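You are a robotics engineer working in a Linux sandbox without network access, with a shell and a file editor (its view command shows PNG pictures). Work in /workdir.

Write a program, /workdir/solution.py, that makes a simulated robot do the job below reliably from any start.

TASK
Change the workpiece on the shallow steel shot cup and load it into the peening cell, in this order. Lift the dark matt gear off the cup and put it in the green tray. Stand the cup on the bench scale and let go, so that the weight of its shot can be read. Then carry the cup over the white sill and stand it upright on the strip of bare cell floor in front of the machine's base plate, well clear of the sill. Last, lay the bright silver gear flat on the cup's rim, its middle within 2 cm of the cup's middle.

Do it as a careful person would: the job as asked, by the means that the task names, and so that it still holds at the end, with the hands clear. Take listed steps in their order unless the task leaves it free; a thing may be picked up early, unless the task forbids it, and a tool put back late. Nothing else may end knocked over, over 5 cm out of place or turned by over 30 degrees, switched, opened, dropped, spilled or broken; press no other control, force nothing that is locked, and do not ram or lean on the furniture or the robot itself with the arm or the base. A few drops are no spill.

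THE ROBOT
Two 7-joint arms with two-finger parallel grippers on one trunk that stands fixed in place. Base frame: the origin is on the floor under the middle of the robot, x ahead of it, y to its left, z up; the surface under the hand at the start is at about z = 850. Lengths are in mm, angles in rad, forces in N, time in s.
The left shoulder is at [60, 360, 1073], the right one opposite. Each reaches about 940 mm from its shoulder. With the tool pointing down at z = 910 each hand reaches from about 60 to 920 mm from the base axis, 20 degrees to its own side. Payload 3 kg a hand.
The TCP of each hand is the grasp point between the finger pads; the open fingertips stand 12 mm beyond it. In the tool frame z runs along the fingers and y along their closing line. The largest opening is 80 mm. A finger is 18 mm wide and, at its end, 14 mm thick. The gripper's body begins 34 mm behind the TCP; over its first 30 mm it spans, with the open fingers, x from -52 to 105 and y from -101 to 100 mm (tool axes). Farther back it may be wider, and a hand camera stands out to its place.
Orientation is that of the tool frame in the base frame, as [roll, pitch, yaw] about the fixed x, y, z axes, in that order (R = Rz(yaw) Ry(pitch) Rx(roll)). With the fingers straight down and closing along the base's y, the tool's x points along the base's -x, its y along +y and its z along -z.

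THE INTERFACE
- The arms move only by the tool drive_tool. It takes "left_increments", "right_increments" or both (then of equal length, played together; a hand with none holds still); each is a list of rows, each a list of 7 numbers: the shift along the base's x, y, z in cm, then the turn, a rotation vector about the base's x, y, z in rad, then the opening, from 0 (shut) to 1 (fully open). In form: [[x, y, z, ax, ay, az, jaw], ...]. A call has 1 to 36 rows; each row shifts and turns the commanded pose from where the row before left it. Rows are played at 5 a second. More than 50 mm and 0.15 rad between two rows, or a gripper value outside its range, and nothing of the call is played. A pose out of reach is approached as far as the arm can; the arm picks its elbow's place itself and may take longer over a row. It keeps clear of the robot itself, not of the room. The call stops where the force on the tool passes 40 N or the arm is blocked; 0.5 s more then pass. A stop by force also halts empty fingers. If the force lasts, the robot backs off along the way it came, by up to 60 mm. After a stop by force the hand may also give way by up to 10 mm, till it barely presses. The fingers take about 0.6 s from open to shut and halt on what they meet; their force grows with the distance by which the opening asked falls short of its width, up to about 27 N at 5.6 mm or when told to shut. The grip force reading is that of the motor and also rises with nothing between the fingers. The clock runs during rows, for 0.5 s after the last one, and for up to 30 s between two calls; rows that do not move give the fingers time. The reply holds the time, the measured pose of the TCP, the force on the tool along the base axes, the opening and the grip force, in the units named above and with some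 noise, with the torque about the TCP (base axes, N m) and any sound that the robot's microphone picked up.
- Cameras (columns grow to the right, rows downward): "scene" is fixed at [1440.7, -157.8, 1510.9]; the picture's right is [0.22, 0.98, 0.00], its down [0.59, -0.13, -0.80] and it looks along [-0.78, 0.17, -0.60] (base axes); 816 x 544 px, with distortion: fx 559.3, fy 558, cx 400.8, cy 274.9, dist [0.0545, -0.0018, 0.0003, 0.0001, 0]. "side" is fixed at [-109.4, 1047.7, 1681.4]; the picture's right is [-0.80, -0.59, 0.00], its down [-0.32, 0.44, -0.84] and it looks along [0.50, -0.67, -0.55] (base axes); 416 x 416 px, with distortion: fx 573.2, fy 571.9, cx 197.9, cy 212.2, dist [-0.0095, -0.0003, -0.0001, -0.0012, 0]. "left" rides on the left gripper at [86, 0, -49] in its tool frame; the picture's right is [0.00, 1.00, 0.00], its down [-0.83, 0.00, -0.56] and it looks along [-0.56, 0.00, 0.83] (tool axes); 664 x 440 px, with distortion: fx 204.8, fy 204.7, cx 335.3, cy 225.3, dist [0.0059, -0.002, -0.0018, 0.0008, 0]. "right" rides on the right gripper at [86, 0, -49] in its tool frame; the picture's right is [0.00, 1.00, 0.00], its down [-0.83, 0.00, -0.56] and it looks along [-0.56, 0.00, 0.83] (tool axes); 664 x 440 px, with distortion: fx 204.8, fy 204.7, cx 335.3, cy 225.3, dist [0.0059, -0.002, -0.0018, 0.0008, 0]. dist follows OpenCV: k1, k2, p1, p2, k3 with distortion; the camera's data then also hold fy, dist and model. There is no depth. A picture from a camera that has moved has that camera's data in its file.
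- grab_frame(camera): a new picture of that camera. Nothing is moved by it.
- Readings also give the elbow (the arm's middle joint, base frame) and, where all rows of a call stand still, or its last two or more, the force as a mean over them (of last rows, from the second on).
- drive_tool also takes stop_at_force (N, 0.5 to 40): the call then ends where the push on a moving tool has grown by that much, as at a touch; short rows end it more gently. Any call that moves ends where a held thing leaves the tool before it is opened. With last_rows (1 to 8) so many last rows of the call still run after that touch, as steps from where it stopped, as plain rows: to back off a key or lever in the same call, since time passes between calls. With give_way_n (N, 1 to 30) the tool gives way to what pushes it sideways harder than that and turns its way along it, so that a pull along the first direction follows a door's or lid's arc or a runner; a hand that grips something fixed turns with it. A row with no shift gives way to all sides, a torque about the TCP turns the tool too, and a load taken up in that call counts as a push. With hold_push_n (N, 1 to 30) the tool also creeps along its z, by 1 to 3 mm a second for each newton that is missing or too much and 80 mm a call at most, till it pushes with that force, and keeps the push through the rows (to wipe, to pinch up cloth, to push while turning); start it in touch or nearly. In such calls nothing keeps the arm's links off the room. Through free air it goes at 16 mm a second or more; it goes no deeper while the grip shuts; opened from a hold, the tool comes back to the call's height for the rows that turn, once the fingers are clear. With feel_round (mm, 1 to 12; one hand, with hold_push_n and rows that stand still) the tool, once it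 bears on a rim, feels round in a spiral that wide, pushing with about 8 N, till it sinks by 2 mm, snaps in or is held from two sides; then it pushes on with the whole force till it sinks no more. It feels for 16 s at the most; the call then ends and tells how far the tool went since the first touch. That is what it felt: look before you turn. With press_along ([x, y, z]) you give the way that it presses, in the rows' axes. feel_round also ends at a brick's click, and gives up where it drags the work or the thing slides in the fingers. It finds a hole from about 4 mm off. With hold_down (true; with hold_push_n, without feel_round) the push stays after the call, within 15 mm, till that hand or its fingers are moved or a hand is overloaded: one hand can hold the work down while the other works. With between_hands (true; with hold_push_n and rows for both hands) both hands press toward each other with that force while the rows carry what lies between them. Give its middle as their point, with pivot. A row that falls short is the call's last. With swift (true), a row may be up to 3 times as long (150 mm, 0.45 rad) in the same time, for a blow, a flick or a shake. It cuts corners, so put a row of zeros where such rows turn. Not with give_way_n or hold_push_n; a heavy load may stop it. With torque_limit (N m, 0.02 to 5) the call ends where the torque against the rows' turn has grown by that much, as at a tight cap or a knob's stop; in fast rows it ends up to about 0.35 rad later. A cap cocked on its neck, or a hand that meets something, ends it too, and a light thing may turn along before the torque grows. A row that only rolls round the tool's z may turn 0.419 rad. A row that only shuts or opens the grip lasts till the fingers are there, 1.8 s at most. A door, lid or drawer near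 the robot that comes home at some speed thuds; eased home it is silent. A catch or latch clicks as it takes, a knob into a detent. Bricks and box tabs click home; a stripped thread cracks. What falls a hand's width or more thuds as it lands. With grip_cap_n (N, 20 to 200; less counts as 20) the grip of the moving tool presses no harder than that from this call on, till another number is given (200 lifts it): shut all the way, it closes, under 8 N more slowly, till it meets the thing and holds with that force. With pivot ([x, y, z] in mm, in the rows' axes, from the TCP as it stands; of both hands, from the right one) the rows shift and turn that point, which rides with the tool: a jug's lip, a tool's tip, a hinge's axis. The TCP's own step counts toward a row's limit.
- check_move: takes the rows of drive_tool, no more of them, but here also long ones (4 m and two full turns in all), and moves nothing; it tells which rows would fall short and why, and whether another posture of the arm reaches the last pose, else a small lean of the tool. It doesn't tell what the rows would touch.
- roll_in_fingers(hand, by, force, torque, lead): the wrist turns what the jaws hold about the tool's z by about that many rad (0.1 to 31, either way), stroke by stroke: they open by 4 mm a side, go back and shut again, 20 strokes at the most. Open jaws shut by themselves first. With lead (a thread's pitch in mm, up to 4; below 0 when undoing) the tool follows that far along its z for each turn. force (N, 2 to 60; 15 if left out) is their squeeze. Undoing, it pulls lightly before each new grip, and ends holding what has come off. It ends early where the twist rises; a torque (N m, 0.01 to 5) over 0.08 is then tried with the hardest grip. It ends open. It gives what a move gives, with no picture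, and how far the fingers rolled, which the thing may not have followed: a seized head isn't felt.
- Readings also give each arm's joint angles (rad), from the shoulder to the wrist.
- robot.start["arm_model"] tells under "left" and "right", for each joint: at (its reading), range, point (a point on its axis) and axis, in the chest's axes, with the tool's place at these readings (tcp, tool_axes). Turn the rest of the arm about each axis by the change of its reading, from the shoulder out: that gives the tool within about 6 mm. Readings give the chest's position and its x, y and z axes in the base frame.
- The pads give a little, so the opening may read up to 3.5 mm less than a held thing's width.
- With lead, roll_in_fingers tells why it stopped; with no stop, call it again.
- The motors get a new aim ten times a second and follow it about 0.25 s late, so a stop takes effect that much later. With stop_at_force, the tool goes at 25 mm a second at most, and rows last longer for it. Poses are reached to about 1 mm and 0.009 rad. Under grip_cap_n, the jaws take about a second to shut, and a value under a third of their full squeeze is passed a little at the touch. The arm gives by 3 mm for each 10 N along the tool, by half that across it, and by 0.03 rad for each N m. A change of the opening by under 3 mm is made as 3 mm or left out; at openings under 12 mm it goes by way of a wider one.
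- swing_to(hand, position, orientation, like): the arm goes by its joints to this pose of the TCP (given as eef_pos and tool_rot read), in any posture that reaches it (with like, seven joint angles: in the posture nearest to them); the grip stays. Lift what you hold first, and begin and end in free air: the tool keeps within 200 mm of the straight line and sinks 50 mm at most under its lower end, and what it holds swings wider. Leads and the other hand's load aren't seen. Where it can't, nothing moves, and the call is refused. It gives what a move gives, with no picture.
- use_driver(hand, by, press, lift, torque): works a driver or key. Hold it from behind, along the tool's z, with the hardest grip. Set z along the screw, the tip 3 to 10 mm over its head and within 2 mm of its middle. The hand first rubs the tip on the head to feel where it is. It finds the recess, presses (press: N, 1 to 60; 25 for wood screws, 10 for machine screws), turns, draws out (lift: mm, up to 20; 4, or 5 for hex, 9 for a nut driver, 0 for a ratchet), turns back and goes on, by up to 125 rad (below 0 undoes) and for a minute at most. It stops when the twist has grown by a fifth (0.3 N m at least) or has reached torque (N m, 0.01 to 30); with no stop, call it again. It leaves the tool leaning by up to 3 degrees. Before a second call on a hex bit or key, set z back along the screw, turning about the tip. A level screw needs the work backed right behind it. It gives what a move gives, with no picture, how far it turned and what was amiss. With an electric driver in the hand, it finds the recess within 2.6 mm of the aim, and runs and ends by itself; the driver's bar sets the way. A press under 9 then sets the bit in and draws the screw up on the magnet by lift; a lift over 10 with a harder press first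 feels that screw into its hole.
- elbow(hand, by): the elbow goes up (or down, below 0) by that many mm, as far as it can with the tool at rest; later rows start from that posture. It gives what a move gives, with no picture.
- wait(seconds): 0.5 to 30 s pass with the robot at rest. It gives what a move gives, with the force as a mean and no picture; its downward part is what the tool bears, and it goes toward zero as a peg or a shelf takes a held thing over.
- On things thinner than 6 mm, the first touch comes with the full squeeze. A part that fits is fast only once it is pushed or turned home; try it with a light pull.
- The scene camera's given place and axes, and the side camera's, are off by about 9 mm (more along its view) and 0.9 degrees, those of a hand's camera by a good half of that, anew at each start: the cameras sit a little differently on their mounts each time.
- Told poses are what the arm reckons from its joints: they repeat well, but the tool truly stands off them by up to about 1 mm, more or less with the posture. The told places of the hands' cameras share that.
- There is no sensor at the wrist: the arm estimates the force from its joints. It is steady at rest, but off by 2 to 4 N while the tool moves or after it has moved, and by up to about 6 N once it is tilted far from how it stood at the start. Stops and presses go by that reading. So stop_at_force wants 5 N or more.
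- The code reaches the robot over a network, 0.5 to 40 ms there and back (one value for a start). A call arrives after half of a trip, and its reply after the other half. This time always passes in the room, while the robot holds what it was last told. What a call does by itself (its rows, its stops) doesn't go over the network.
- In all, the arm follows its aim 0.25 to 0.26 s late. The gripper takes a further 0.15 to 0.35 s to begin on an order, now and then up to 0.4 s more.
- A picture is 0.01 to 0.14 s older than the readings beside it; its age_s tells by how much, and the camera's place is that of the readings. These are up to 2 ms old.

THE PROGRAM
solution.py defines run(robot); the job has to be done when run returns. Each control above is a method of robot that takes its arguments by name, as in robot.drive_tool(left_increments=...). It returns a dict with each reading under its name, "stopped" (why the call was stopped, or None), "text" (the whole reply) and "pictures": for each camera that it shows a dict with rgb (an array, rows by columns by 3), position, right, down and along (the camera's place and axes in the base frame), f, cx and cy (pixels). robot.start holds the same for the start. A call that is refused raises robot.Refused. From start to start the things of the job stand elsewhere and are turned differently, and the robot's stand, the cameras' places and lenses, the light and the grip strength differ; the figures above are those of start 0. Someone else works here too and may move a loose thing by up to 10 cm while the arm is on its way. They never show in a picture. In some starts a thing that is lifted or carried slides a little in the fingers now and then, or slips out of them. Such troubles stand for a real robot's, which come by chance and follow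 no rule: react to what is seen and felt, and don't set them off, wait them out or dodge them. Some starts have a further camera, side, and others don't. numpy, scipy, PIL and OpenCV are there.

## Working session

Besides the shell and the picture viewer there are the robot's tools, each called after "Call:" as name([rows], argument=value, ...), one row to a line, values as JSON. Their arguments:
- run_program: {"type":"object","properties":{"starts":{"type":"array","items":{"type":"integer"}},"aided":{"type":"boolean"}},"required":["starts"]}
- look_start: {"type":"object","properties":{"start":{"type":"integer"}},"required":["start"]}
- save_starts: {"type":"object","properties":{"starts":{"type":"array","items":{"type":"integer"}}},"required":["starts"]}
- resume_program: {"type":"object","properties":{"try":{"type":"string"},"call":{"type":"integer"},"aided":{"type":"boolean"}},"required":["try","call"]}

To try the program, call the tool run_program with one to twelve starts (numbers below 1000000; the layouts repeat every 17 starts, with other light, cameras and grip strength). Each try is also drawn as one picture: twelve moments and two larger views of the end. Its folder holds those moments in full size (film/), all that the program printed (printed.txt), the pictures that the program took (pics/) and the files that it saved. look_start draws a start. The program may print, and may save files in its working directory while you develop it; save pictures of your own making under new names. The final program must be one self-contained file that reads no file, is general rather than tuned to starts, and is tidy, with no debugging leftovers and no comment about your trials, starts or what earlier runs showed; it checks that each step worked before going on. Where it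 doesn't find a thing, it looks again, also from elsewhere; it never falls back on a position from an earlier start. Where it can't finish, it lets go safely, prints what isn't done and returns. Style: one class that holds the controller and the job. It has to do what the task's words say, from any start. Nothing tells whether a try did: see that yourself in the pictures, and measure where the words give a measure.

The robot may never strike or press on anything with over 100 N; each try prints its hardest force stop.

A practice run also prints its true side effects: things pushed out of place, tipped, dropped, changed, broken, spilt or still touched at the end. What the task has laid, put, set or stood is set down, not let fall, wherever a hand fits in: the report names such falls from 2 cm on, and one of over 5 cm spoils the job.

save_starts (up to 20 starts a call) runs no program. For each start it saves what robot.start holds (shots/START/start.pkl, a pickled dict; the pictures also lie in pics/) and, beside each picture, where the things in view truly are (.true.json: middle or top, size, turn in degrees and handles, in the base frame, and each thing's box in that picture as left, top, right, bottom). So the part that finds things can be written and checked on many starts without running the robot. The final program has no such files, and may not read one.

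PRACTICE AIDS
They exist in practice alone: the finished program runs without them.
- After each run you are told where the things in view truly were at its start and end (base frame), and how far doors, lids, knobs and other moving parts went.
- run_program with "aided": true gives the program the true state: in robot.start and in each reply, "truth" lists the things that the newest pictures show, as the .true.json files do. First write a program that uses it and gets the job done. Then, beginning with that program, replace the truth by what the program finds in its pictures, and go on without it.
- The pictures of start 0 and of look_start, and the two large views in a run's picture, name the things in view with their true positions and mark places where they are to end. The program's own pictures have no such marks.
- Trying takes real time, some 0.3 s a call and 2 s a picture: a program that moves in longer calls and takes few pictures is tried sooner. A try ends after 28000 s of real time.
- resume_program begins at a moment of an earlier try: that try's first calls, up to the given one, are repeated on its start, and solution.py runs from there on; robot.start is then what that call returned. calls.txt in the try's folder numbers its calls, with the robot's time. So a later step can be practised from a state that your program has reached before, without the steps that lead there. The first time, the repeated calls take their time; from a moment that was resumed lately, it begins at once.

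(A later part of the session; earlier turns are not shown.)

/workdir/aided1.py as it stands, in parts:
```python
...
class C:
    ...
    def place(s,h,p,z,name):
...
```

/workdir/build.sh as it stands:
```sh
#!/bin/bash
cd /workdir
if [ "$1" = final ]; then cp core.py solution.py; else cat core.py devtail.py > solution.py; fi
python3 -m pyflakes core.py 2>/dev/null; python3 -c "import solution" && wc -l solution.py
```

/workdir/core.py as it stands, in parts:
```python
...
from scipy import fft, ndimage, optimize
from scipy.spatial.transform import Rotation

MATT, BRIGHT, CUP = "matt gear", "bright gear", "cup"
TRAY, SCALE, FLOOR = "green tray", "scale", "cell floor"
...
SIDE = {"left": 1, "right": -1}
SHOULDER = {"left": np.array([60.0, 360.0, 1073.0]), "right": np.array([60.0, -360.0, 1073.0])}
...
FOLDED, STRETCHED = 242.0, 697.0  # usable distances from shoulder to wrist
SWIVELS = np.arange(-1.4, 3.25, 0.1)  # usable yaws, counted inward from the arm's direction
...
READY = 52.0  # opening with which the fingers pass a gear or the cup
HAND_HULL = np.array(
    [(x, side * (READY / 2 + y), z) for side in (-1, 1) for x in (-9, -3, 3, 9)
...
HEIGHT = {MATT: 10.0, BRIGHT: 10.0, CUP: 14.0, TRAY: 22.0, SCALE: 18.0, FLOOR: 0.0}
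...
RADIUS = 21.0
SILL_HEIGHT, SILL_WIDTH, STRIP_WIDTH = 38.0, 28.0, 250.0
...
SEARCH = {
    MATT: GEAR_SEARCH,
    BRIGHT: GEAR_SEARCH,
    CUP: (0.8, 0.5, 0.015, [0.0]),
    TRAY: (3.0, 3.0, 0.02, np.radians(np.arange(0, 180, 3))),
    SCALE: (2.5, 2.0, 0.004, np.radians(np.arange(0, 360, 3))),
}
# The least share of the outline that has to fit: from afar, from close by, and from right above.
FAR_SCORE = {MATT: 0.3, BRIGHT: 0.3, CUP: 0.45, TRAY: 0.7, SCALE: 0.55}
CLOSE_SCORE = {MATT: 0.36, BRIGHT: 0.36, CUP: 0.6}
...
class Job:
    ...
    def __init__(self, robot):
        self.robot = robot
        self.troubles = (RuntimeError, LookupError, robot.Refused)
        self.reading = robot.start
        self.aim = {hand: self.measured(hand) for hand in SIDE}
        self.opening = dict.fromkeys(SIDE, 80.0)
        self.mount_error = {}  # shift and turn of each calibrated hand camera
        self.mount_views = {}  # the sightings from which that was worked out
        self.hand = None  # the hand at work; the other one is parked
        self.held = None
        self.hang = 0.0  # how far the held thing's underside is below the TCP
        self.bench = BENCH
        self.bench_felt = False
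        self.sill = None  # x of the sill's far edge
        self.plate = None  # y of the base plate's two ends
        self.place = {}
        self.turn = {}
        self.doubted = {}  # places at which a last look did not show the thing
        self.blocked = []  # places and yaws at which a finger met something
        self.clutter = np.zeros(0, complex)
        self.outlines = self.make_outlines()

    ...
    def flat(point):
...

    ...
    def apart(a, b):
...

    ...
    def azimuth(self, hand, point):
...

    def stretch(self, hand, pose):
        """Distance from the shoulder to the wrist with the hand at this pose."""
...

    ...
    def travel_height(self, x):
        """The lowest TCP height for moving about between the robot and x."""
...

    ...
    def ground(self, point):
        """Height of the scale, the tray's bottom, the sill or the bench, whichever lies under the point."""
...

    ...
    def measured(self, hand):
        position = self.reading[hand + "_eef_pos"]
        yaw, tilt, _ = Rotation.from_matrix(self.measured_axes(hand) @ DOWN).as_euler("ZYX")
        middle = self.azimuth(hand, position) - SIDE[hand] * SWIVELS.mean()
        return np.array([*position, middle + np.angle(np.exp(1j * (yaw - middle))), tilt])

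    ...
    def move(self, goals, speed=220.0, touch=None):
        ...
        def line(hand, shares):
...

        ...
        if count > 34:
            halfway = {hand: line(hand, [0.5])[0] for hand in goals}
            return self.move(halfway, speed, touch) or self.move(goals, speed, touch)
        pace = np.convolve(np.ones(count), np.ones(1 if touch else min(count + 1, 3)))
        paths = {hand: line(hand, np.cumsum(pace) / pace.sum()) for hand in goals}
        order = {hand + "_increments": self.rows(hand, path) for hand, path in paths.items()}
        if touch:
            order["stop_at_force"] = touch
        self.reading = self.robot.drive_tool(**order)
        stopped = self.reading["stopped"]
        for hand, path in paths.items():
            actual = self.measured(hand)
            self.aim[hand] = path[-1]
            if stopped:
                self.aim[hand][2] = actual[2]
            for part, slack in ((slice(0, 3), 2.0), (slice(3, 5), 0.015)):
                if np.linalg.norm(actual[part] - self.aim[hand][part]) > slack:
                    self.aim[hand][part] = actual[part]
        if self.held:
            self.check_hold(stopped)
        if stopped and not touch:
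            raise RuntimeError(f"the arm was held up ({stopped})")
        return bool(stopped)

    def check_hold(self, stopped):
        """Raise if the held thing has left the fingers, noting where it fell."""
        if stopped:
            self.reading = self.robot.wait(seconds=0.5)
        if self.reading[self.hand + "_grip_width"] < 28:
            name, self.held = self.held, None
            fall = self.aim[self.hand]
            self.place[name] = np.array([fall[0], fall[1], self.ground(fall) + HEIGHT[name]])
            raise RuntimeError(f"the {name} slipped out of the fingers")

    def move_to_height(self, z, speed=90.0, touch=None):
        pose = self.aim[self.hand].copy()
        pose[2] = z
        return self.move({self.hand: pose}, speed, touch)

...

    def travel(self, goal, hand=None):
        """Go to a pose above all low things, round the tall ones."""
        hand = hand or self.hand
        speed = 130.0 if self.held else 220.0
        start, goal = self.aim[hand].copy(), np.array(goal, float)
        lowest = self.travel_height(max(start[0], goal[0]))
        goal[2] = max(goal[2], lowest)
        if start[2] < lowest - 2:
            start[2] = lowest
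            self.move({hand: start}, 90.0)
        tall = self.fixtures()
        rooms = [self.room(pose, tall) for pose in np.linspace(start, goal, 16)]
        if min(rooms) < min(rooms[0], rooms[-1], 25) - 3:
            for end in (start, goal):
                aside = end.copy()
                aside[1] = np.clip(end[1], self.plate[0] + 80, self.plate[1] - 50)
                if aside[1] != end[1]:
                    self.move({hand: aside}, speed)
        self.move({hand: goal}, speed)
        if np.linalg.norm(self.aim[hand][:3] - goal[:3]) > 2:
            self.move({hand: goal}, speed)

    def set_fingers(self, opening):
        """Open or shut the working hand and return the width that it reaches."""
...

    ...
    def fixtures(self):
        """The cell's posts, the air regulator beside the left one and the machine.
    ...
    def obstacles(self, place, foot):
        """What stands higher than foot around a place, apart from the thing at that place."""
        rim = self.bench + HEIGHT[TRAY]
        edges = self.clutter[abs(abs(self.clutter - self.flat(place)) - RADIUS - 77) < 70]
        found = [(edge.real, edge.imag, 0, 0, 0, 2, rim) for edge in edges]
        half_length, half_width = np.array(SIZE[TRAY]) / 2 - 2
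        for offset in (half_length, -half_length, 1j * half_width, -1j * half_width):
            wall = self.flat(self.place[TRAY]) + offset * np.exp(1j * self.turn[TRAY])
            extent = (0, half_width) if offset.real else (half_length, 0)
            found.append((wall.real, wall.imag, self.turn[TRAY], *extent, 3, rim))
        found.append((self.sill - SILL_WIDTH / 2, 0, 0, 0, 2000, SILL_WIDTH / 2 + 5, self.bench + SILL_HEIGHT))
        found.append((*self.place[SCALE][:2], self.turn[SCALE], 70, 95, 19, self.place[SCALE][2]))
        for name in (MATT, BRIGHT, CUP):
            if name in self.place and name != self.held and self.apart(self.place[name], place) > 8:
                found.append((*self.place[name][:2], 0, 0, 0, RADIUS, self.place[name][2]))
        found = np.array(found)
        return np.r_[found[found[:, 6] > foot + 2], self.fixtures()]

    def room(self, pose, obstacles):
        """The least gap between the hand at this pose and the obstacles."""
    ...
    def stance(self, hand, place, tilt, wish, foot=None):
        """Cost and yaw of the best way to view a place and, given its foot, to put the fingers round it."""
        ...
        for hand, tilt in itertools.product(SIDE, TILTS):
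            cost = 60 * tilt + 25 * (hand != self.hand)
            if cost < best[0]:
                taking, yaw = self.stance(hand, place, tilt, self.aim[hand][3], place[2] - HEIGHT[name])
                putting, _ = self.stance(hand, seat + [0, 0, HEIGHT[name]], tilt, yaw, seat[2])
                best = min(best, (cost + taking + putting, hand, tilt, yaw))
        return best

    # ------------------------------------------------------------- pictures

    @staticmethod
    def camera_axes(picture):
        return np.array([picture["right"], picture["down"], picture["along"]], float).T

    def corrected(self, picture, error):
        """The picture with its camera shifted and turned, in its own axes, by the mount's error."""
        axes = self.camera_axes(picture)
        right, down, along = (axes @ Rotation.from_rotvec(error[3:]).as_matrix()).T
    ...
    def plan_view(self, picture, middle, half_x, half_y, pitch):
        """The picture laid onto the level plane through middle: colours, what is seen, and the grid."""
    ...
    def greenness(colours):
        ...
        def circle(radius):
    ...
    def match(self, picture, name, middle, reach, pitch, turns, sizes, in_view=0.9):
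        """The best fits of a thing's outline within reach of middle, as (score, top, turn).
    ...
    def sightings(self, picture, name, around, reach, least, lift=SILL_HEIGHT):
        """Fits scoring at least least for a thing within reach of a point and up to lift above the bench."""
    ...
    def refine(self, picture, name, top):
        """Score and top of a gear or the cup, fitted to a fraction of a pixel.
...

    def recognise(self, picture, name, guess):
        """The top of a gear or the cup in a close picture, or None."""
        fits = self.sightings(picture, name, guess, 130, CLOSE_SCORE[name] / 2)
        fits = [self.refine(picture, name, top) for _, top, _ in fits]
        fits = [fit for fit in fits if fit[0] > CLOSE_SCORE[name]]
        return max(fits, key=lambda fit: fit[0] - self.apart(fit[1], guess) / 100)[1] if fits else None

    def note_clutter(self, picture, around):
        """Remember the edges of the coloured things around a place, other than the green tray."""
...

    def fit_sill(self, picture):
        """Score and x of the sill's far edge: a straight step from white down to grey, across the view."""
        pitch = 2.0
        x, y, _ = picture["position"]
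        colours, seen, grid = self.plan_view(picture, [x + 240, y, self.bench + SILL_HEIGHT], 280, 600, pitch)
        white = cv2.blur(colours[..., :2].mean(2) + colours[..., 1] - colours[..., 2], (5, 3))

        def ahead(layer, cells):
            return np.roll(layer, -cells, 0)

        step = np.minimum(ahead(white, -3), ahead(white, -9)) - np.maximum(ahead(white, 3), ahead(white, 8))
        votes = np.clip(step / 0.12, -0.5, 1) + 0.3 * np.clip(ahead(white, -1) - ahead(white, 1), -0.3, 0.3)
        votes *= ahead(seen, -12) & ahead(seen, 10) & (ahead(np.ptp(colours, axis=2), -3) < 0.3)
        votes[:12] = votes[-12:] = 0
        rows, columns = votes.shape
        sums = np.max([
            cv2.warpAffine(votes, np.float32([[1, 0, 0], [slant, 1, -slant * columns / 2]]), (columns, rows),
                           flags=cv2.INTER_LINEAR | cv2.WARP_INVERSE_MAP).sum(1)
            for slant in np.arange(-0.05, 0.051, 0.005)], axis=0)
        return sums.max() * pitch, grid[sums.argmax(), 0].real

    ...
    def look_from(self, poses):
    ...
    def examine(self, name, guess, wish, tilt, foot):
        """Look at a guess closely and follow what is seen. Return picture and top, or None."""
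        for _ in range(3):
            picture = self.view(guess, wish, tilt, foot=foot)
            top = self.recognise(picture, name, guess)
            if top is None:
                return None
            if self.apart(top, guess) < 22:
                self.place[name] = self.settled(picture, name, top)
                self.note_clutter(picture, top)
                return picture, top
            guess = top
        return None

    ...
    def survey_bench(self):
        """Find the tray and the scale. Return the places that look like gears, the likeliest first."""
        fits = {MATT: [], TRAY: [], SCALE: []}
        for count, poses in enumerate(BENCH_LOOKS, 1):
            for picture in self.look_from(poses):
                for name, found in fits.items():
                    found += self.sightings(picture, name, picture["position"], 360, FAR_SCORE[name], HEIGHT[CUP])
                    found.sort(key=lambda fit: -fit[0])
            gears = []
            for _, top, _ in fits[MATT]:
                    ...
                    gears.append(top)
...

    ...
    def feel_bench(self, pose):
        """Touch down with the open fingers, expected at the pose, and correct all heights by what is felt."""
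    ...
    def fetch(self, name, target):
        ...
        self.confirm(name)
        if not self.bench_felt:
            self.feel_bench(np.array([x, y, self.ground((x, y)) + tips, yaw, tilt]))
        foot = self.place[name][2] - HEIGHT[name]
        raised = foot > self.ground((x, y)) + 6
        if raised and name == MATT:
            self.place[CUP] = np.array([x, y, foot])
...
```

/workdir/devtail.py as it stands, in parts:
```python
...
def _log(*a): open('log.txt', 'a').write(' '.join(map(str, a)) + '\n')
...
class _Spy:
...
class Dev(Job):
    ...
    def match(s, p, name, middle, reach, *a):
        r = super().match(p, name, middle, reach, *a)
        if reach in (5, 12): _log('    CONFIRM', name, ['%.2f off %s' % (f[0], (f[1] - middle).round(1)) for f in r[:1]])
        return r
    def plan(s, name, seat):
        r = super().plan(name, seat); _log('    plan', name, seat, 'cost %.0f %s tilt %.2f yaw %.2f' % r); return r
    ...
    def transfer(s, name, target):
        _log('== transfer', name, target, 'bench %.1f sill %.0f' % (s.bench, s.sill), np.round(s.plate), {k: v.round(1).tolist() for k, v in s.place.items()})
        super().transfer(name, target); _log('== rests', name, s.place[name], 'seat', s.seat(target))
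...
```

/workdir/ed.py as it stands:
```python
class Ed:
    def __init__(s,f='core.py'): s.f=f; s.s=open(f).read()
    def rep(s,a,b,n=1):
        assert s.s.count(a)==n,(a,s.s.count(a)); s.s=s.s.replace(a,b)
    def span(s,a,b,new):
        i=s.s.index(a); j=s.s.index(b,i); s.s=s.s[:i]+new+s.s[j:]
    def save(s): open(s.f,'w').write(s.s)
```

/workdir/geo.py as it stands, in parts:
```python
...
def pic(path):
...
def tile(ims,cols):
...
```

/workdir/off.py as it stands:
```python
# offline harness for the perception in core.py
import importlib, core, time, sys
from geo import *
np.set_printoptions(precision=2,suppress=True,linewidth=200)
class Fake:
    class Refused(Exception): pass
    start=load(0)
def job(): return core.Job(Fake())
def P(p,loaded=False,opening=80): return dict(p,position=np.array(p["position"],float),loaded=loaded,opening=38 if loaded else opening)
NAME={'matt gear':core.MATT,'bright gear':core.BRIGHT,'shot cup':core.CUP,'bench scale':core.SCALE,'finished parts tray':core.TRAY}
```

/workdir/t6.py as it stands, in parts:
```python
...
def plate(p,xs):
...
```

View /workdir/v/a.png

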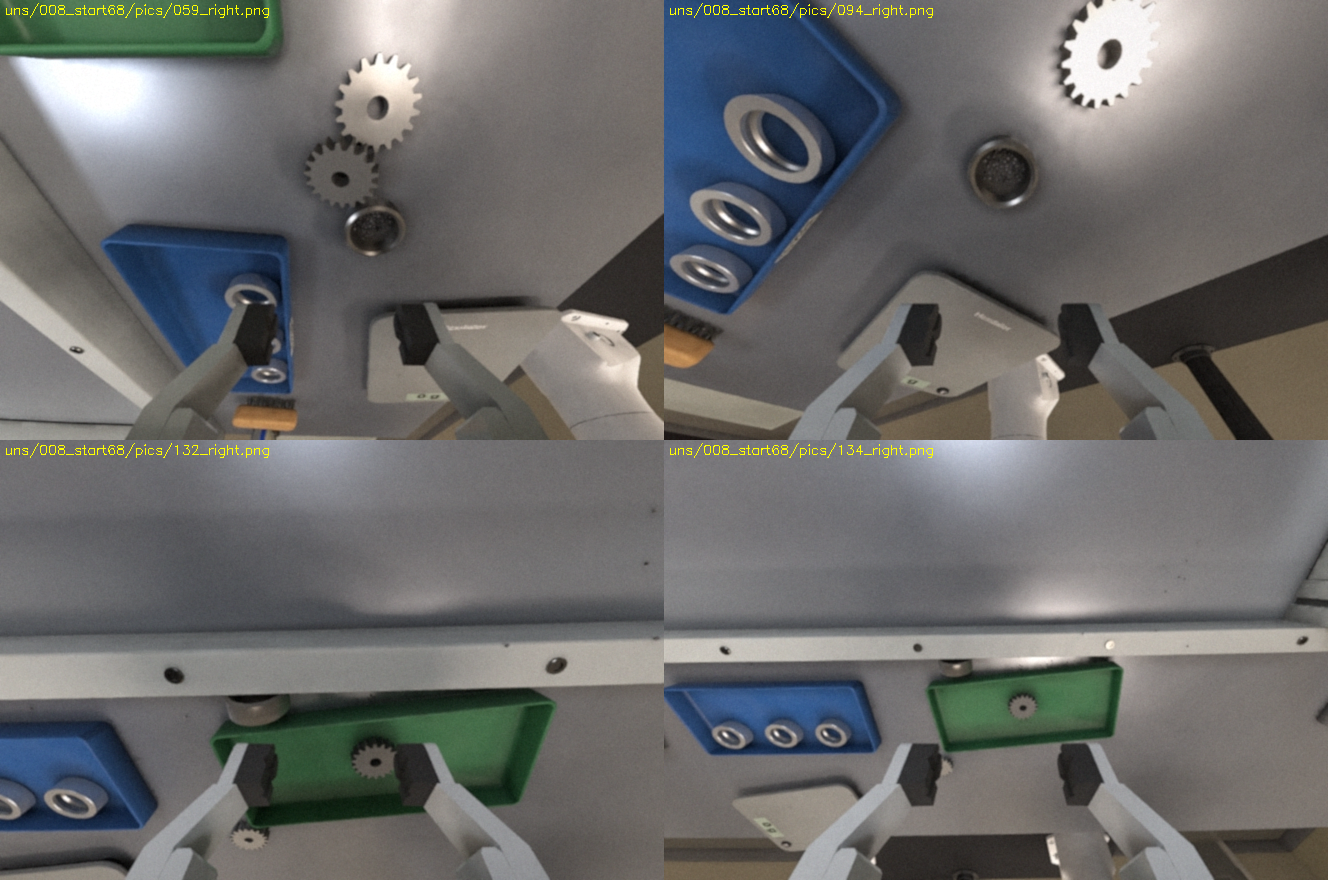

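```bash
cd /workdir; cp core.py v/core_v3.py
cat > e4.py <<'EOF'
from ed import Ed
e=Ed()
e.rep("from scipy.spatial.transform","from scipy.sparse.csgraph import dijkstra\nfrom scipy.spatial.transform")
e.rep('''        self.clutter = np.zeros(0, complex)
''','''        self.clutter = np.zeros(0, complex)  # edges of other things, all over the bench
        self.close_clutter = np.zeros(0, complex)  # the same, measured from close by round the last find
''')
e.rep('''# The least share of the outline''','''# Leans, as level rotation vectors, in which a dropped thing may have come to rest on an edge.
LEANS = [angle * np.exp(2j * np.pi * k / count) for angle, count in ((0.22, 6), (0.42, 12), (0.62, 16))
         for k in range(count)]
# The least share of the outline''')
# slip: where it fell
e.rep('''        self.reading = self.robot.drive_tool(**order)
        stopped =''','''        origin = self.aim[self.hand] if self.held else None
        self.reading = self.robot.drive_tool(**order)
        stopped =''')
e.rep("self.check_hold(stopped)\n","self.check_hold(stopped, origin)\n")
e.span("    def check_hold","    def move_to_height",'''    def check_hold(self, stopped, origin):
        """Raise if the held thing has left the fingers on the way from origin, noting where it fell."""
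        if stopped:
            self.reading = self.robot.wait(seconds=0.5)
        if self.reading[self.hand + "_grip_width"] < 28:
            name, self.held = self.held, None
            here = self.aim[self.hand]
            fall = here + (origin - here) * OVERRUN / max(self.apart(origin, here), OVERRUN)
            self.place[name] = np.array([fall[0], fall[1], self.ground(fall) + HEIGHT[name]])
            self.dropped.add(name)
            raise RuntimeError(f"the {name} slipped out of the fingers")

''')
e.rep('''HAND_HULL =''','''OVERRUN = 35.0  # how far the hand goes on after losing its load
HAND_HULL =''')
e.rep('''        self.blocked = []''','''        self.dropped = set()
        self.blocked = []''')
e.span("    def travel(self","        speed = 130.0",'''    def travel(self, goal, hand=None):
        """Go to a pose; a load is taken there by way of bare bench."""
        goal = np.array(goal, float)
        for pose in self.route(goal) if self.held else [goal]:
            self.traverse(pose, hand or self.hand)

    def traverse(self, goal, hand):
        """Go to a pose above all low things, round the tall ones."""
''')
e.rep("start, goal = self.aim[hand].copy(), np.array(goal, float)","start, goal = self.aim[hand].copy(), goal.copy()")
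e.rep("edges = self.clutter[abs(abs(self.clutter - self.flat(place)) - RADIUS - 77) < 70]",
      "gaps = abs(self.close_clutter - self.flat(place))\n        edges = self.close_clutter[(gaps > RADIUS + 7) & (gaps < 160)]")
e.rep('''    # ------------------------------------------------------------- pictures
''','''    def unevenness(self, points):
        """For each point, 1 if a load above it would overhang an edge and 0 over bare bench or floor."""
        edges = [self.clutter, self.sill - np.array([[0], [SILL_WIDTH]]) + 1j * np.arange(-1000, 1000, 5)]
        for name in self.outlines.keys() - {self.held}:
            edges.append(self.flat(self.place[name]) + self.outlines[name][0] * np.exp(1j * self.turn.get(name, 0)))

        def cells(spots):
            return tuple(np.clip(part / 5, 0, 399).astype(int) for part in (spots.real, spots.imag + 1000))

        bare = np.ones((400, 400), bool)
        bare[cells(np.concatenate([edge.ravel() for edge in edges]))] = False
        return np.interp(5 * ndimage.distance_transform_edt(bare), [RADIUS, RADIUS + 24], [1, 0])[cells(points)]

    def route(self, goal):
        """The corners, goal included, of the way on which the held thing overhangs the fewest edges."""
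        hand, tall = self.hand, self.fixtures()
        start = self.aim[hand]
        poses = [start, goal]
        for x, y in itertools.product(np.arange(self.sill - 395, self.sill + 130, 40),
                                      np.arange(min(start[1], goal[1]) - 240, max(start[1], goal[1]) + 240, 35)):
            before, after = self.apart(start, (x, y)), self.apart(goal, (x, y))
            yaw, tilt = (start[3:] * after + goal[3:] * before) / (before + after + 1e-9)
            limits = self.azimuth(hand, (x, y)) - SIDE[hand] * SWIVELS[[0, -1]]
            pose = np.array([x, y, self.travel_height(x), np.clip(yaw, *np.sort(limits)), tilt])
            if FOLDED < self.stretch(hand, pose) < STRETCHED and self.room(pose, tall) > 30:
                poses.append(pose)
        spots = self.flat(np.transpose(poses)).astype(np.complex64)
        legs = spots - spots[:, None]
        ways = spots[:, None, None] + legs[:, :, None] * np.linspace(0, 1, 40, dtype=np.float32)
        costs = abs(legs) * (1 + 8 * self.unevenness(ways).mean(2)) + 90
        previous = dijkstra(costs, indices=0, return_predecessors=True)[1]
        corners = [1]
        while previous[corners[0]] > 0:
            corners.insert(0, previous[corners[0]])
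        return [poses[index] for index in corners]

    # ------------------------------------------------------------- pictures
''')
e.span("    def recognise","    def fit_sill",'''    def refine_leaning(self, picture, name, top):
        """Like refine, for a thing that may lean: the room is turned so that each lean in turn is level."""
        pitch, _, _, turns = SEARCH[name]
        fits = []
        for lean in LEANS:
            turn = Rotation.from_rotvec([lean.real, lean.imag, 0])
            right, down, along = turn.apply(self.camera_axes(picture).T)
            position = top + turn.apply(picture["position"] - top)
            level = dict(picture, position=position, right=right, down=down, along=along)
            found = self.match(level, name, top, 12, pitch, turns, np.arange(0.88, 1.15, 0.04))
            fits += [(score, level, fit, turn) for score, fit, _ in found[:1]]
        refined = [(0.0, top)]
        for _, level, fit, turn in sorted(fits, key=lambda fit: -fit[0])[:3]:
            score, fit = self.refine(level, name, fit)
            refined.append((score, top + turn.inv().apply(fit - top)))
        return max(refined, key=lambda fit: fit[0])

    def recognise(self, picture, name, guess):
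        """The top of a gear or the cup in a close picture, or None."""
        least = CLOSE_SCORE[name]
        tops = [top for _, top, _ in self.sightings(picture, name, guess, 130, least / (2 + (name in self.dropped)))]
        fits = [self.refine(picture, name, top) for top in tops]
        if name in self.dropped and not any(score > least + 0.2 for score, _ in fits):
            leaning = [self.refine_leaning(picture, name, top) for top in tops]
            fits = [max(level, (score - 0.08, top), key=lambda fit: fit[0]) for level, (score, top) in zip(fits, leaning)]
        fits = [fit for fit in fits if fit[0] > least]
        return max(fits, key=lambda fit: fit[0] - self.apart(fit[1], guess) / 100)[1] if fits else None

    def clutter_in(self, picture, around, reach):
        """Points on the edges of the coloured things around a place, other than the green tray."""
        colours, seen, grid = self.plan_view(picture, [around[0], around[1], self.bench + 18], reach, reach, 2.0)
        tint = colours - colours.mean(2, keepdims=True)
        tint -= np.clip(np.median(tint[seen], axis=0), -0.08, 0.08)
        coloured = (np.ptp(tint, axis=2) > 0.3) & (self.greenness(colours) < 0.3)
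        coloured = ndimage.binary_opening(coloured, iterations=2)
        return grid[coloured & ~ndimage.binary_erosion(coloured) & seen][::2]

''')
e.rep("self.note_clutter(picture, top)","self.close_clutter = self.clutter_in(picture, top, 160)")
e.rep('''            for picture in self.look_from(poses):
                for name, found''','''            for picture in self.look_from(poses):
                self.clutter = np.r_[self.clutter, self.clutter_in(picture, picture["position"], 300)]
                for name, found''')
e.rep('''        if not self.bench_felt:
            self.feel_bench(np.array([x, y, self.ground((x, y)) + tips, yaw, tilt]))
''','''        if not self.bench_felt:
            self.feel_bench(np.array([x, y, self.ground((x, y)) + tips, yaw, tilt]))
''')
e.rep("if raised and name == MATT:","if raised and name == MATT and name not in self.dropped:")
e.save()
e=Ed('devtail.py')
e.rep("    def plan(s, name, seat):","""    def refine_leaning(s, p, name, top):
        n = len(s._fits); r = super().refine_leaning(p, name, top); del s._fits[n:]; s._fits.append('L%.2f@%s' % (r[0], r[1].round())); return r
    def route(s, goal):
        r = super().route(goal); way = [s.aim[s.hand]] + r
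        if s.apart(way[0], way[-1]) > 80:
            g = np.arange(200, 1000, 4.)[:, None] + 1j * np.arange(-700, 700, 4.)
            im = np.dstack([(255 - 160 * s.unevenness(g)).astype(np.uint8)] * 3).copy()
            px = lambda p: (int((p[1] + 700) / 4), int((p[0] - 200) / 4))
            for a, b in zip(way, way[1:]): cv2.line(im, px(a), px(b), (0, 0, 255), 1); cv2.circle(im, px(b), 2, (255, 0, 0), -1)
            cv2.imwrite('route_%03d.png' % s.robot.n, im)
            _log('    route', [p[:2].round().tolist() for p in way])
        return r
    def plan(s, name, seat):""")
e.rep("if reach in (5, 12): _log","if reach in (5, 12) and len(a) == 4: _log")
e.save()
EOF
python3 e4.py && ./build.sh; cat > o5.py <<'EOF'
# routes offline from logged runs
from off import *
import re,ast,glob,os
ims=[]
for d in sys.argv[1:]:
    J=job(); log=open(d+'/log.txt').read()
    lines=[l for l in log.split('\n') if l.startswith('== transfer')]
    m=re.search(r'bench (\S+) sill (\S+) \[(.*?)\] (\{.*\})',lines[0]); J.bench=float(m[1]); J.sill=float(m[2]); J.plate=[float(v) for v in m[3].split()]
    first={k:np.array(v) for k,v in ast.literal_eval(m[4]).items()}
    fs=sorted(f for f in glob.glob(d+'/pics/*.png') if '/000_' not in f)[2:]
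    n=log[:log.index('recognise')].count('picture')-3
    fits={core.TRAY:[],core.SCALE:[]}
    for f in fs[:n]:
        p=P(pic(f[:-4])); J.clutter=np.r_[J.clutter,J.clutter_in(p,p['position'],300)]
        for k in fits: fits[k]+=J.sightings(p,k,p['position'],360,.5)
    J.place=first
    for k in fits: _,J.place[k],J.turn[k]=max(fits[k],key=lambda f:f[0])
    spots=[np.array([J.sill+dp,np.clip(sh[1],J.plate[0]+110,J.plate[1]-110),J.bench]) for sh in core.SHOULDER.values() for dp in (120,105)]
    J.hand='right'
    g=np.arange(200,1000,4.)[:,None]+1j*np.arange(-700,700,4.)
    J.held='x'; im=np.dstack([(255-160*J.unevenness(g)).astype(np.uint8)]*3).copy(); J.held=None
    px=lambda p:(int((p[1]+700)/4),int((p[0]-200)/4))
    for (name,target),col in zip(((core.MATT,core.TRAY),(core.CUP,core.SCALE),(core.CUP,core.FLOOR),(core.BRIGHT,core.CUP)),((0,160,0),(0,0,255),(255,0,0),(200,0,200))):
        if target==core.FLOOR:
            J.place[target]=min(spots,key=lambda s:J.plan(core.CUP,s)[0]+J.plan(core.BRIGHT,s+[0,0,14])[0]-s[0])
        seat=J.seat(target); cost,hand,tilt,yaw=J.plan(name,seat); J.hand=hand; J.held=name; J.hang=13.5
        J.aim[hand]=np.r_[J.place[name][:2],904,yaw,tilt]
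        _,y2=J.stance(hand,seat+[0,0,12],tilt,yaw,seat[2])
        t=time.process_time(); way=[J.aim[hand]]+J.route(np.r_[seat[:2],seat[2]+13.5,y2,tilt]); t=time.process_time()-t
        for a,b in zip(way,way[1:]): cv2.line(im,px(a),px(b),col,1); cv2.circle(im,px(b),2,col,-1)
        J.held=None; J.place[name]=seat+[0,0,core.HEIGHT[name]]; J.aim[hand]=way[-1]
    cv2.putText(im,d[-7:]+' %.1fs'%t,(2,12),0,.4,(0,0,0),1); ims.append(im)
save('v/a.png',tile(ims,4))
EOF
python3 o5.py runs/007_start* runs/008_start6* runs/006_start55 runs/006_start56 runs/006_start57
```

```text
1082 solution.py
```

View /workdir/v/a.png

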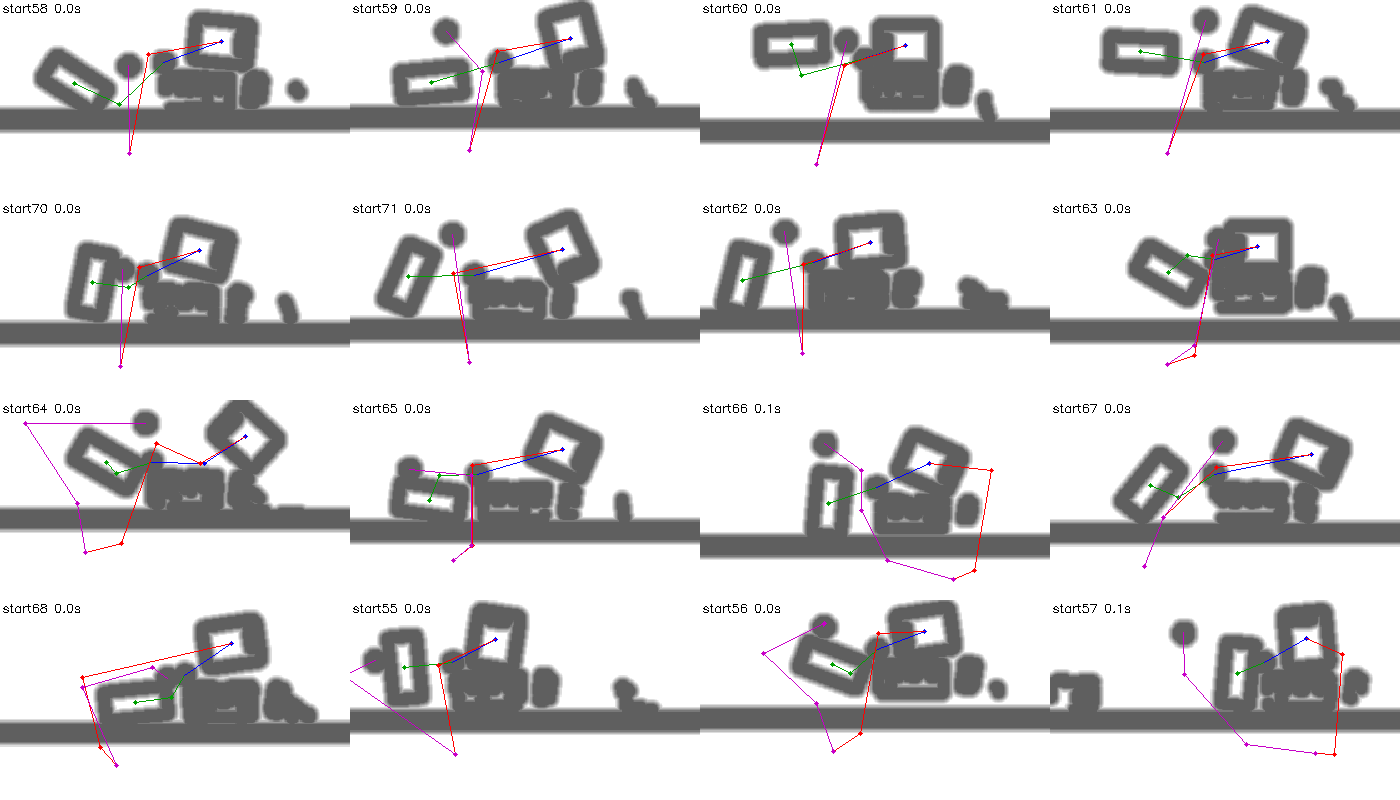

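```bash
cd /workdir; cat > e5.py <<'EOF'
from ed import Ed
e=Ed()
e.rep('''    def unevenness(self, points):
        """For each point, 1 if a load above it would overhang an edge and 0 over bare bench or floor."""
        edges = [self.clutter, ''','''    def unevenness(self, points, barred):
        """For each point, 1 if a load there would overhang an edge or a barred spot, 0 over bare ground."""
        edges = [self.clutter, barred, ''')
e.rep("np.concatenate([edge.ravel() for edge in edges])","np.concatenate(edges, axis=None)")
e.rep("        poses = [start, goal]\n","        poses, barred = [start, goal], []\n")
e.rep("np.arange(min(start[1], goal[1]) - 240, max(start[1], goal[1]) + 240, 35)","np.arange(min(start[1], goal[1]) - 210, max(start[1], goal[1]) + 220, 30)")
e.rep('''            if FOLDED < self.stretch(hand, pose) < STRETCHED and self.room(pose, tall) > 30:
''','''            if self.room(pose, tall) < 20:
                barred.append(x + 1j * y)
            elif FOLDED < self.stretch(hand, pose) < STRETCHED:
''')
e.rep('''        costs = abs(legs) * (1 + 8 * self.unevenness(ways).mean(2)) + 90
''','''        caution = 12 if self.held == CUP else 5
        costs = abs(legs) * (1 + caution * self.unevenness(ways, barred).mean(2)) + 90
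''')
e.save()
e=Ed('devtail.py'); e.rep("s.unevenness(g)","s.unevenness(g, [])"); e.save()
e=Ed('o5.py'); e.rep("J.unevenness(g)","J.unevenness(g,[])"); e.save()
EOF
python3 e5.py && ./build.sh; python3 o5.py runs/007_start* runs/008_start6* runs/006_start55 runs/006_start56 runs/006_start57
cat > droptail.py <<'EOF'

# ---- DEV: let parts go over edges on purpose, to practise the recovery ----
class Drop(Dev):
    drops = None
    def bring_over(s, seat):
        target = s._target; key = (s.held, target)
        if s.drops.get(key):
            kind, off = s.drops[key].pop(0)
            here = s.aim[s.hand].copy()
            if kind == 'cup': spot = s.flat(s.place[CUP]) + off * np.exp(1j * (np.pi + .5))
            if kind == 'tray':
                n = 1j * np.exp(1j * s.turn[TRAY]); n *= np.sign(((s.flat(here) - s.flat(s.place[TRAY])) / n).real)
                spot = s.flat(s.place[TRAY]) + n * (57.5 + off)
            if kind == 'scale':
                n = min([np.exp(1j * s.turn[SCALE]) * k for k in (85, -85, 110j)], key=lambda n: abs(s.flat(s.place[SCALE]) + n - s.flat(s.place[CUP])))
                spot = s.flat(s.place[SCALE]) + n * (1 + off / abs(n))
            if kind == 'sill': spot = s.sill + off + 1j * s.place[FLOOR][1]
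            if kind == 'sill':
                _, yaw = s.stance(s.hand, seat + [0, 0, 12], here[4], here[3], seat[2]); here[3] = yaw
            s.travel([spot.real, spot.imag, 0, here[3], here[4]])
            _log('DROP', s.held, kind, off, spot)
            s.set_fingers(READY); s.check_hold = lambda *a: None
            name, s.held = s.held, None; del s.check_hold
            s.place[name] = np.array([spot.real, spot.imag, s.ground((spot.real, spot.imag)) + HEIGHT[name]]); s.dropped.add(name)
            s.reading = s.robot.wait(seconds=1)
            raise RuntimeError('let go on purpose')
        return super().bring_over(seat)
    def deliver(s, target):
        s._target = target; super().deliver(target)
PLANS = {
    'A': {(MATT, TRAY): [('cup', 27), ('tray', 10), ('tray', -14)], (CUP, SCALE): [('scale', 8)], (BRIGHT, CUP): [('cup', 26), ('sill', 12)]},
}
def run(robot):
    spy = _Spy(robot); job = spy.job = Drop(spy); job.drops = {k: list(v) for k, v in PLANS['A'].items()}
    job.run(); _log('END clock', job.reading['clock'])
EOF
cat core.py devtail.py droptail.py > solution.py
```

```text
1085 solution.py
```

View /workdir/v/a.png

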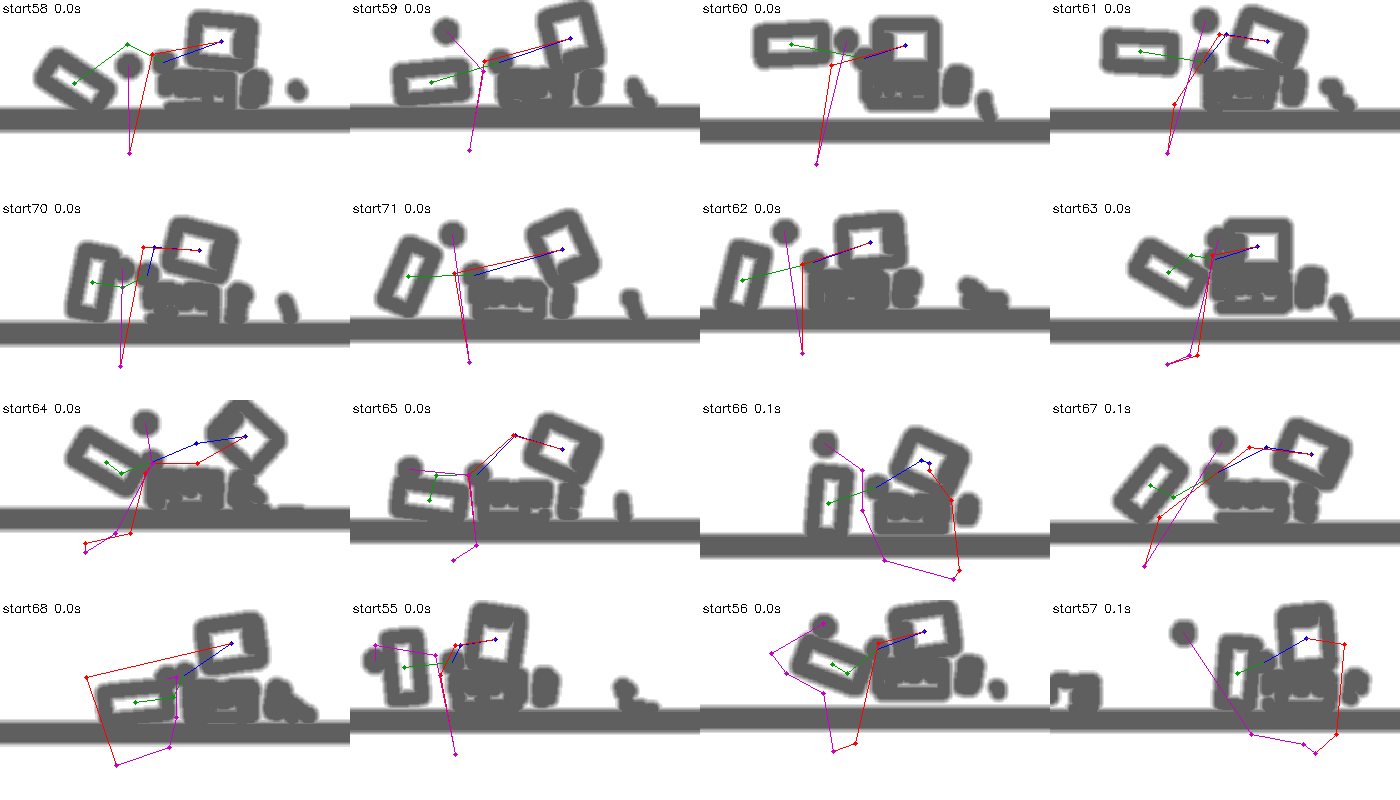

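Call:
run_program(starts="[71, 58], \"aided\": true")

```text
run_program: Invalid argument: starts='[71, 58], "aided": true' is not valid JSON
```

Call:
run_program(starts=[71,58], aided=true)

```text
start 71: the program ran to its end; ended at 319 s after 220 calls; force stops 1, the hardest at 40 N; side effects: spilled 5 ml or g; something was spilt; picture: runs/009_start71/film.png
truly, at the start (base frame, mm): matt gear middle [500.0, -204.0, 869.0], turned -90.0 degrees; finished parts tray top [515.0, -469.0, 853.0], turned 156.0 degrees; shot cup middle [500.0, -204.0, 857.0], turned -90.0 degrees; bench scale middle [401.0, 149.0, 859.0], turned 115.0 degrees; cell floor top [878.0, 30.0, 850.0], turned -90.0 degrees; bright gear middle [338.0, -292.0, 855.0], turned 85.0 degrees; nail brush middle [600.0, 156.0, 867.0], turned -10.0 degrees; bearing ring middle [587.0, 22.0, 860.0], turned -90.0 degrees; bearing ring middle [588.0, -55.0, 860.0], turned -81.0 degrees; raw parts tray middle [615.0, -64.0, 861.0], turned -90.0 degrees; finished parts tray middle [515.0, -469.0, 861.0], turned 156.0 degrees; bench scale tare button middle [455.0, 235.0, 869.0], slid to -0.0 (shut 0.0, open 2.0); bearing ring middle [588.0, -127.0, 860.0], turned -72.0 degrees; pressure knob middle [605.0, 500.0, 993.0], turned to 240.0 degrees (shut 0.0, open 320.0); test disc middle [653.0, -636.0, 856.0], turned -105.0 degrees; near chamber shell middle [1059.0, 155.0, 937.0], slid to 0.0 (shut 44.0, open 0.0)
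truly, at the end (base frame, mm): matt gear middle [514.0, -470.0, 859.0], turned -142.0 degrees; finished parts tray top [515.0, -469.0, 853.0], turned 156.0 degrees; shot cup middle [851.0, -229.0, 857.0], turned -48.0 degrees; bench scale middle [401.0, 149.0, 859.0], turned 115.0 degrees; cell floor top [878.0, 30.0, 850.0], turned -90.0 degrees; bright gear middle [850.0, -229.0, 869.0], turned 26.0 degrees; air valve lever middle [605.0, 587.0, 977.0], turned to 90.0 degrees (shut 0.0, open 90.0); pressure knob middle [605.0, 500.0, 993.0], turned to 240.0 degrees (shut 0.0, open 320.0); finished parts tray middle [515.0, -469.0, 861.0], turned 156.0 degrees; test disc middle [617.0, -685.0, 856.0], turned -93.0 degrees
truly, parts that move: bench scale tare button slides from 0 (shut) to 2 (open) mm: -0 at the start, -0 to -0 on the way, -0 at the end; pressure knob turns from 0 (shut) to 320 (open) degrees: 240 at the start, 240 to 240 on the way, 240 at the end; near chamber shell slides from 44 (shut) to 0 (open) mm: 0 at the start, 0 to 0 on the way, 0 at the end; air valve lever turns from 0 (shut) to 90 (open) degrees: 90 at the start, 90 to 90 on the way, 90 at the end; start button slides from 0 (shut) to 4 (open) mm: -0 at the start, -0 to -0 on the way, -0 at the end; pressure gauge needle turns from 0 (shut) to 270 (open) degrees: 162 at the start, 162 to 162 on the way, 162 at the end; spindle chuck turns from 0 (shut) to 360 (open) degrees: 0 at the start, 0 to 0 on the way, 0 at the end; main switch turns from 0 (shut) to 90 (open) degrees: 90 at the start, 90 to 90 on the way, 90 at the end
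Trying again: let go on purpose.
Trying again: let go on purpose.
Trying again: let go on purpose.
Trying again: let go on purpose.
Trying again: the bright gear seems to have been moved.
Trying again: let go on purpose.
Trying again: let go on purpose.
The job is done.

start 58: the program ran to its end; ended at 305 s after 218 calls; force stops 0; side effects: something was spilt; picture: runs/009_start58/film.png
truly, at the start (base frame, mm): matt gear middle [450.0, -44.0, 869.0], turned -90.0 degrees; finished parts tray top [536.0, -396.0, 853.0], turned -124.0 degrees; shot cup middle [450.0, -44.0, 857.0], turned -90.0 degrees; bench scale middle [369.0, 189.0, 859.0], turned 173.0 degrees; cell floor top [828.0, 80.0, 850.0], turned -90.0 degrees; bright gear middle [461.0, -185.0, 855.0], turned -54.0 degrees; finished parts tray middle [536.0, -396.0, 861.0], turned -124.0 degrees; bearing ring middle [537.0, 182.0, 860.0], turned -90.0 degrees; raw parts tray middle [565.0, 96.0, 861.0], turned -90.0 degrees; bearing ring middle [538.0, 105.0, 860.0], turned -81.0 degrees; nail brush middle [550.0, 316.0, 867.0], turned -10.0 degrees; bearing ring middle [538.0, 33.0, 860.0], turned -72.0 degrees; test disc middle [603.0, -586.0, 856.0], turned -105.0 degrees; test disc middle [567.0, -635.0, 856.0], turned -93.0 degrees; near chamber shell middle [1009.0, 205.0, 937.0], slid to 0.0 (shut 44.0, open 0.0); start button middle [784.0, -595.0, 925.0], slid to -0.0 (shut 0.0, open 4.0)
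truly, at the end (base frame, mm): matt gear middle [531.0, -395.0, 859.0], turned -99.0 degrees; finished parts tray top [535.0, -395.0, 853.0], turned -124.0 degrees; shot cup middle [812.0, -181.0, 857.0], turned -8.0 degrees; bench scale middle [369.0, 189.0, 859.0], turned 173.0 degrees; cell floor top [828.0, 80.0, 850.0], turned -90.0 degrees; bright gear middle [812.0, -181.0, 869.0], turned -113.0 degrees; pressure gauge needle middle [520.0, 548.0, 960.0], turned to 162.0 degrees (shut 0.0, open 270.0); air valve lever middle [555.0, 637.0, 977.0], turned to 90.0 degrees (shut 0.0, open 90.0); pressure knob middle [555.0, 550.0, 993.0], turned to 240.0 degrees (shut 0.0, open 320.0); test disc middle [567.0, -635.0, 856.0], turned -93.0 degrees; test disc middle [567.0, -733.0, 856.0], turned -69.0 degrees; test disc tray middle [585.0, -660.0, 859.0], turned -90.0 degrees; test disc middle [603.0, -684.0, 856.0], turned -81.0 degrees; test disc middle [603.0, -586.0, 856.0], turned -105.0 degrees; finished parts tray middle [535.0, -395.0, 861.0], turned -124.0 degrees
truly, parts that move: near chamber shell slides from 44 (shut) to 0 (open) mm: 0 at the start, 0 to 0 on the way, 0 at the end; start button slides from 0 (shut) to 4 (open) mm: -0 at the start, -0 to -0 on the way, -0 at the end; bench scale tare button slides from 0 (shut) to 2 (open) mm: -0 at the start, -0 to -0 on the way, -0 at the end; pressure knob turns from 0 (shut) to 320 (open) degrees: 240 at the start, 240 to 240 on the way, 240 at the end; air valve lever turns from 0 (shut) to 90 (open) degrees: 90 at the start, 90 to 90 on the way, 90 at the end; pressure gauge needle turns from 0 (shut) to 270 (open) degrees: 162 at the start, 162 to 162 on the way, 162 at the end; main switch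 turns from 0 (shut) to 90 (open) degrees: 90 at the start, 90 to 90 on the way, 90 at the end; spindle chuck turns from 0 (shut) to 360 (open) degrees: 0 at the start, 0 to 0 on the way, 0 at the end
Trying again: let go on purpose.
Trying again: let go on purpose.
Trying again: let go on purpose.
Trying again: the matt gear seems to have been moved.
Trying again: let go on purpose.
Trying again: let go on purpose.
Trying again: the bright gear seems to have been moved.
Trying again: let go on purpose.
The job is done.
```

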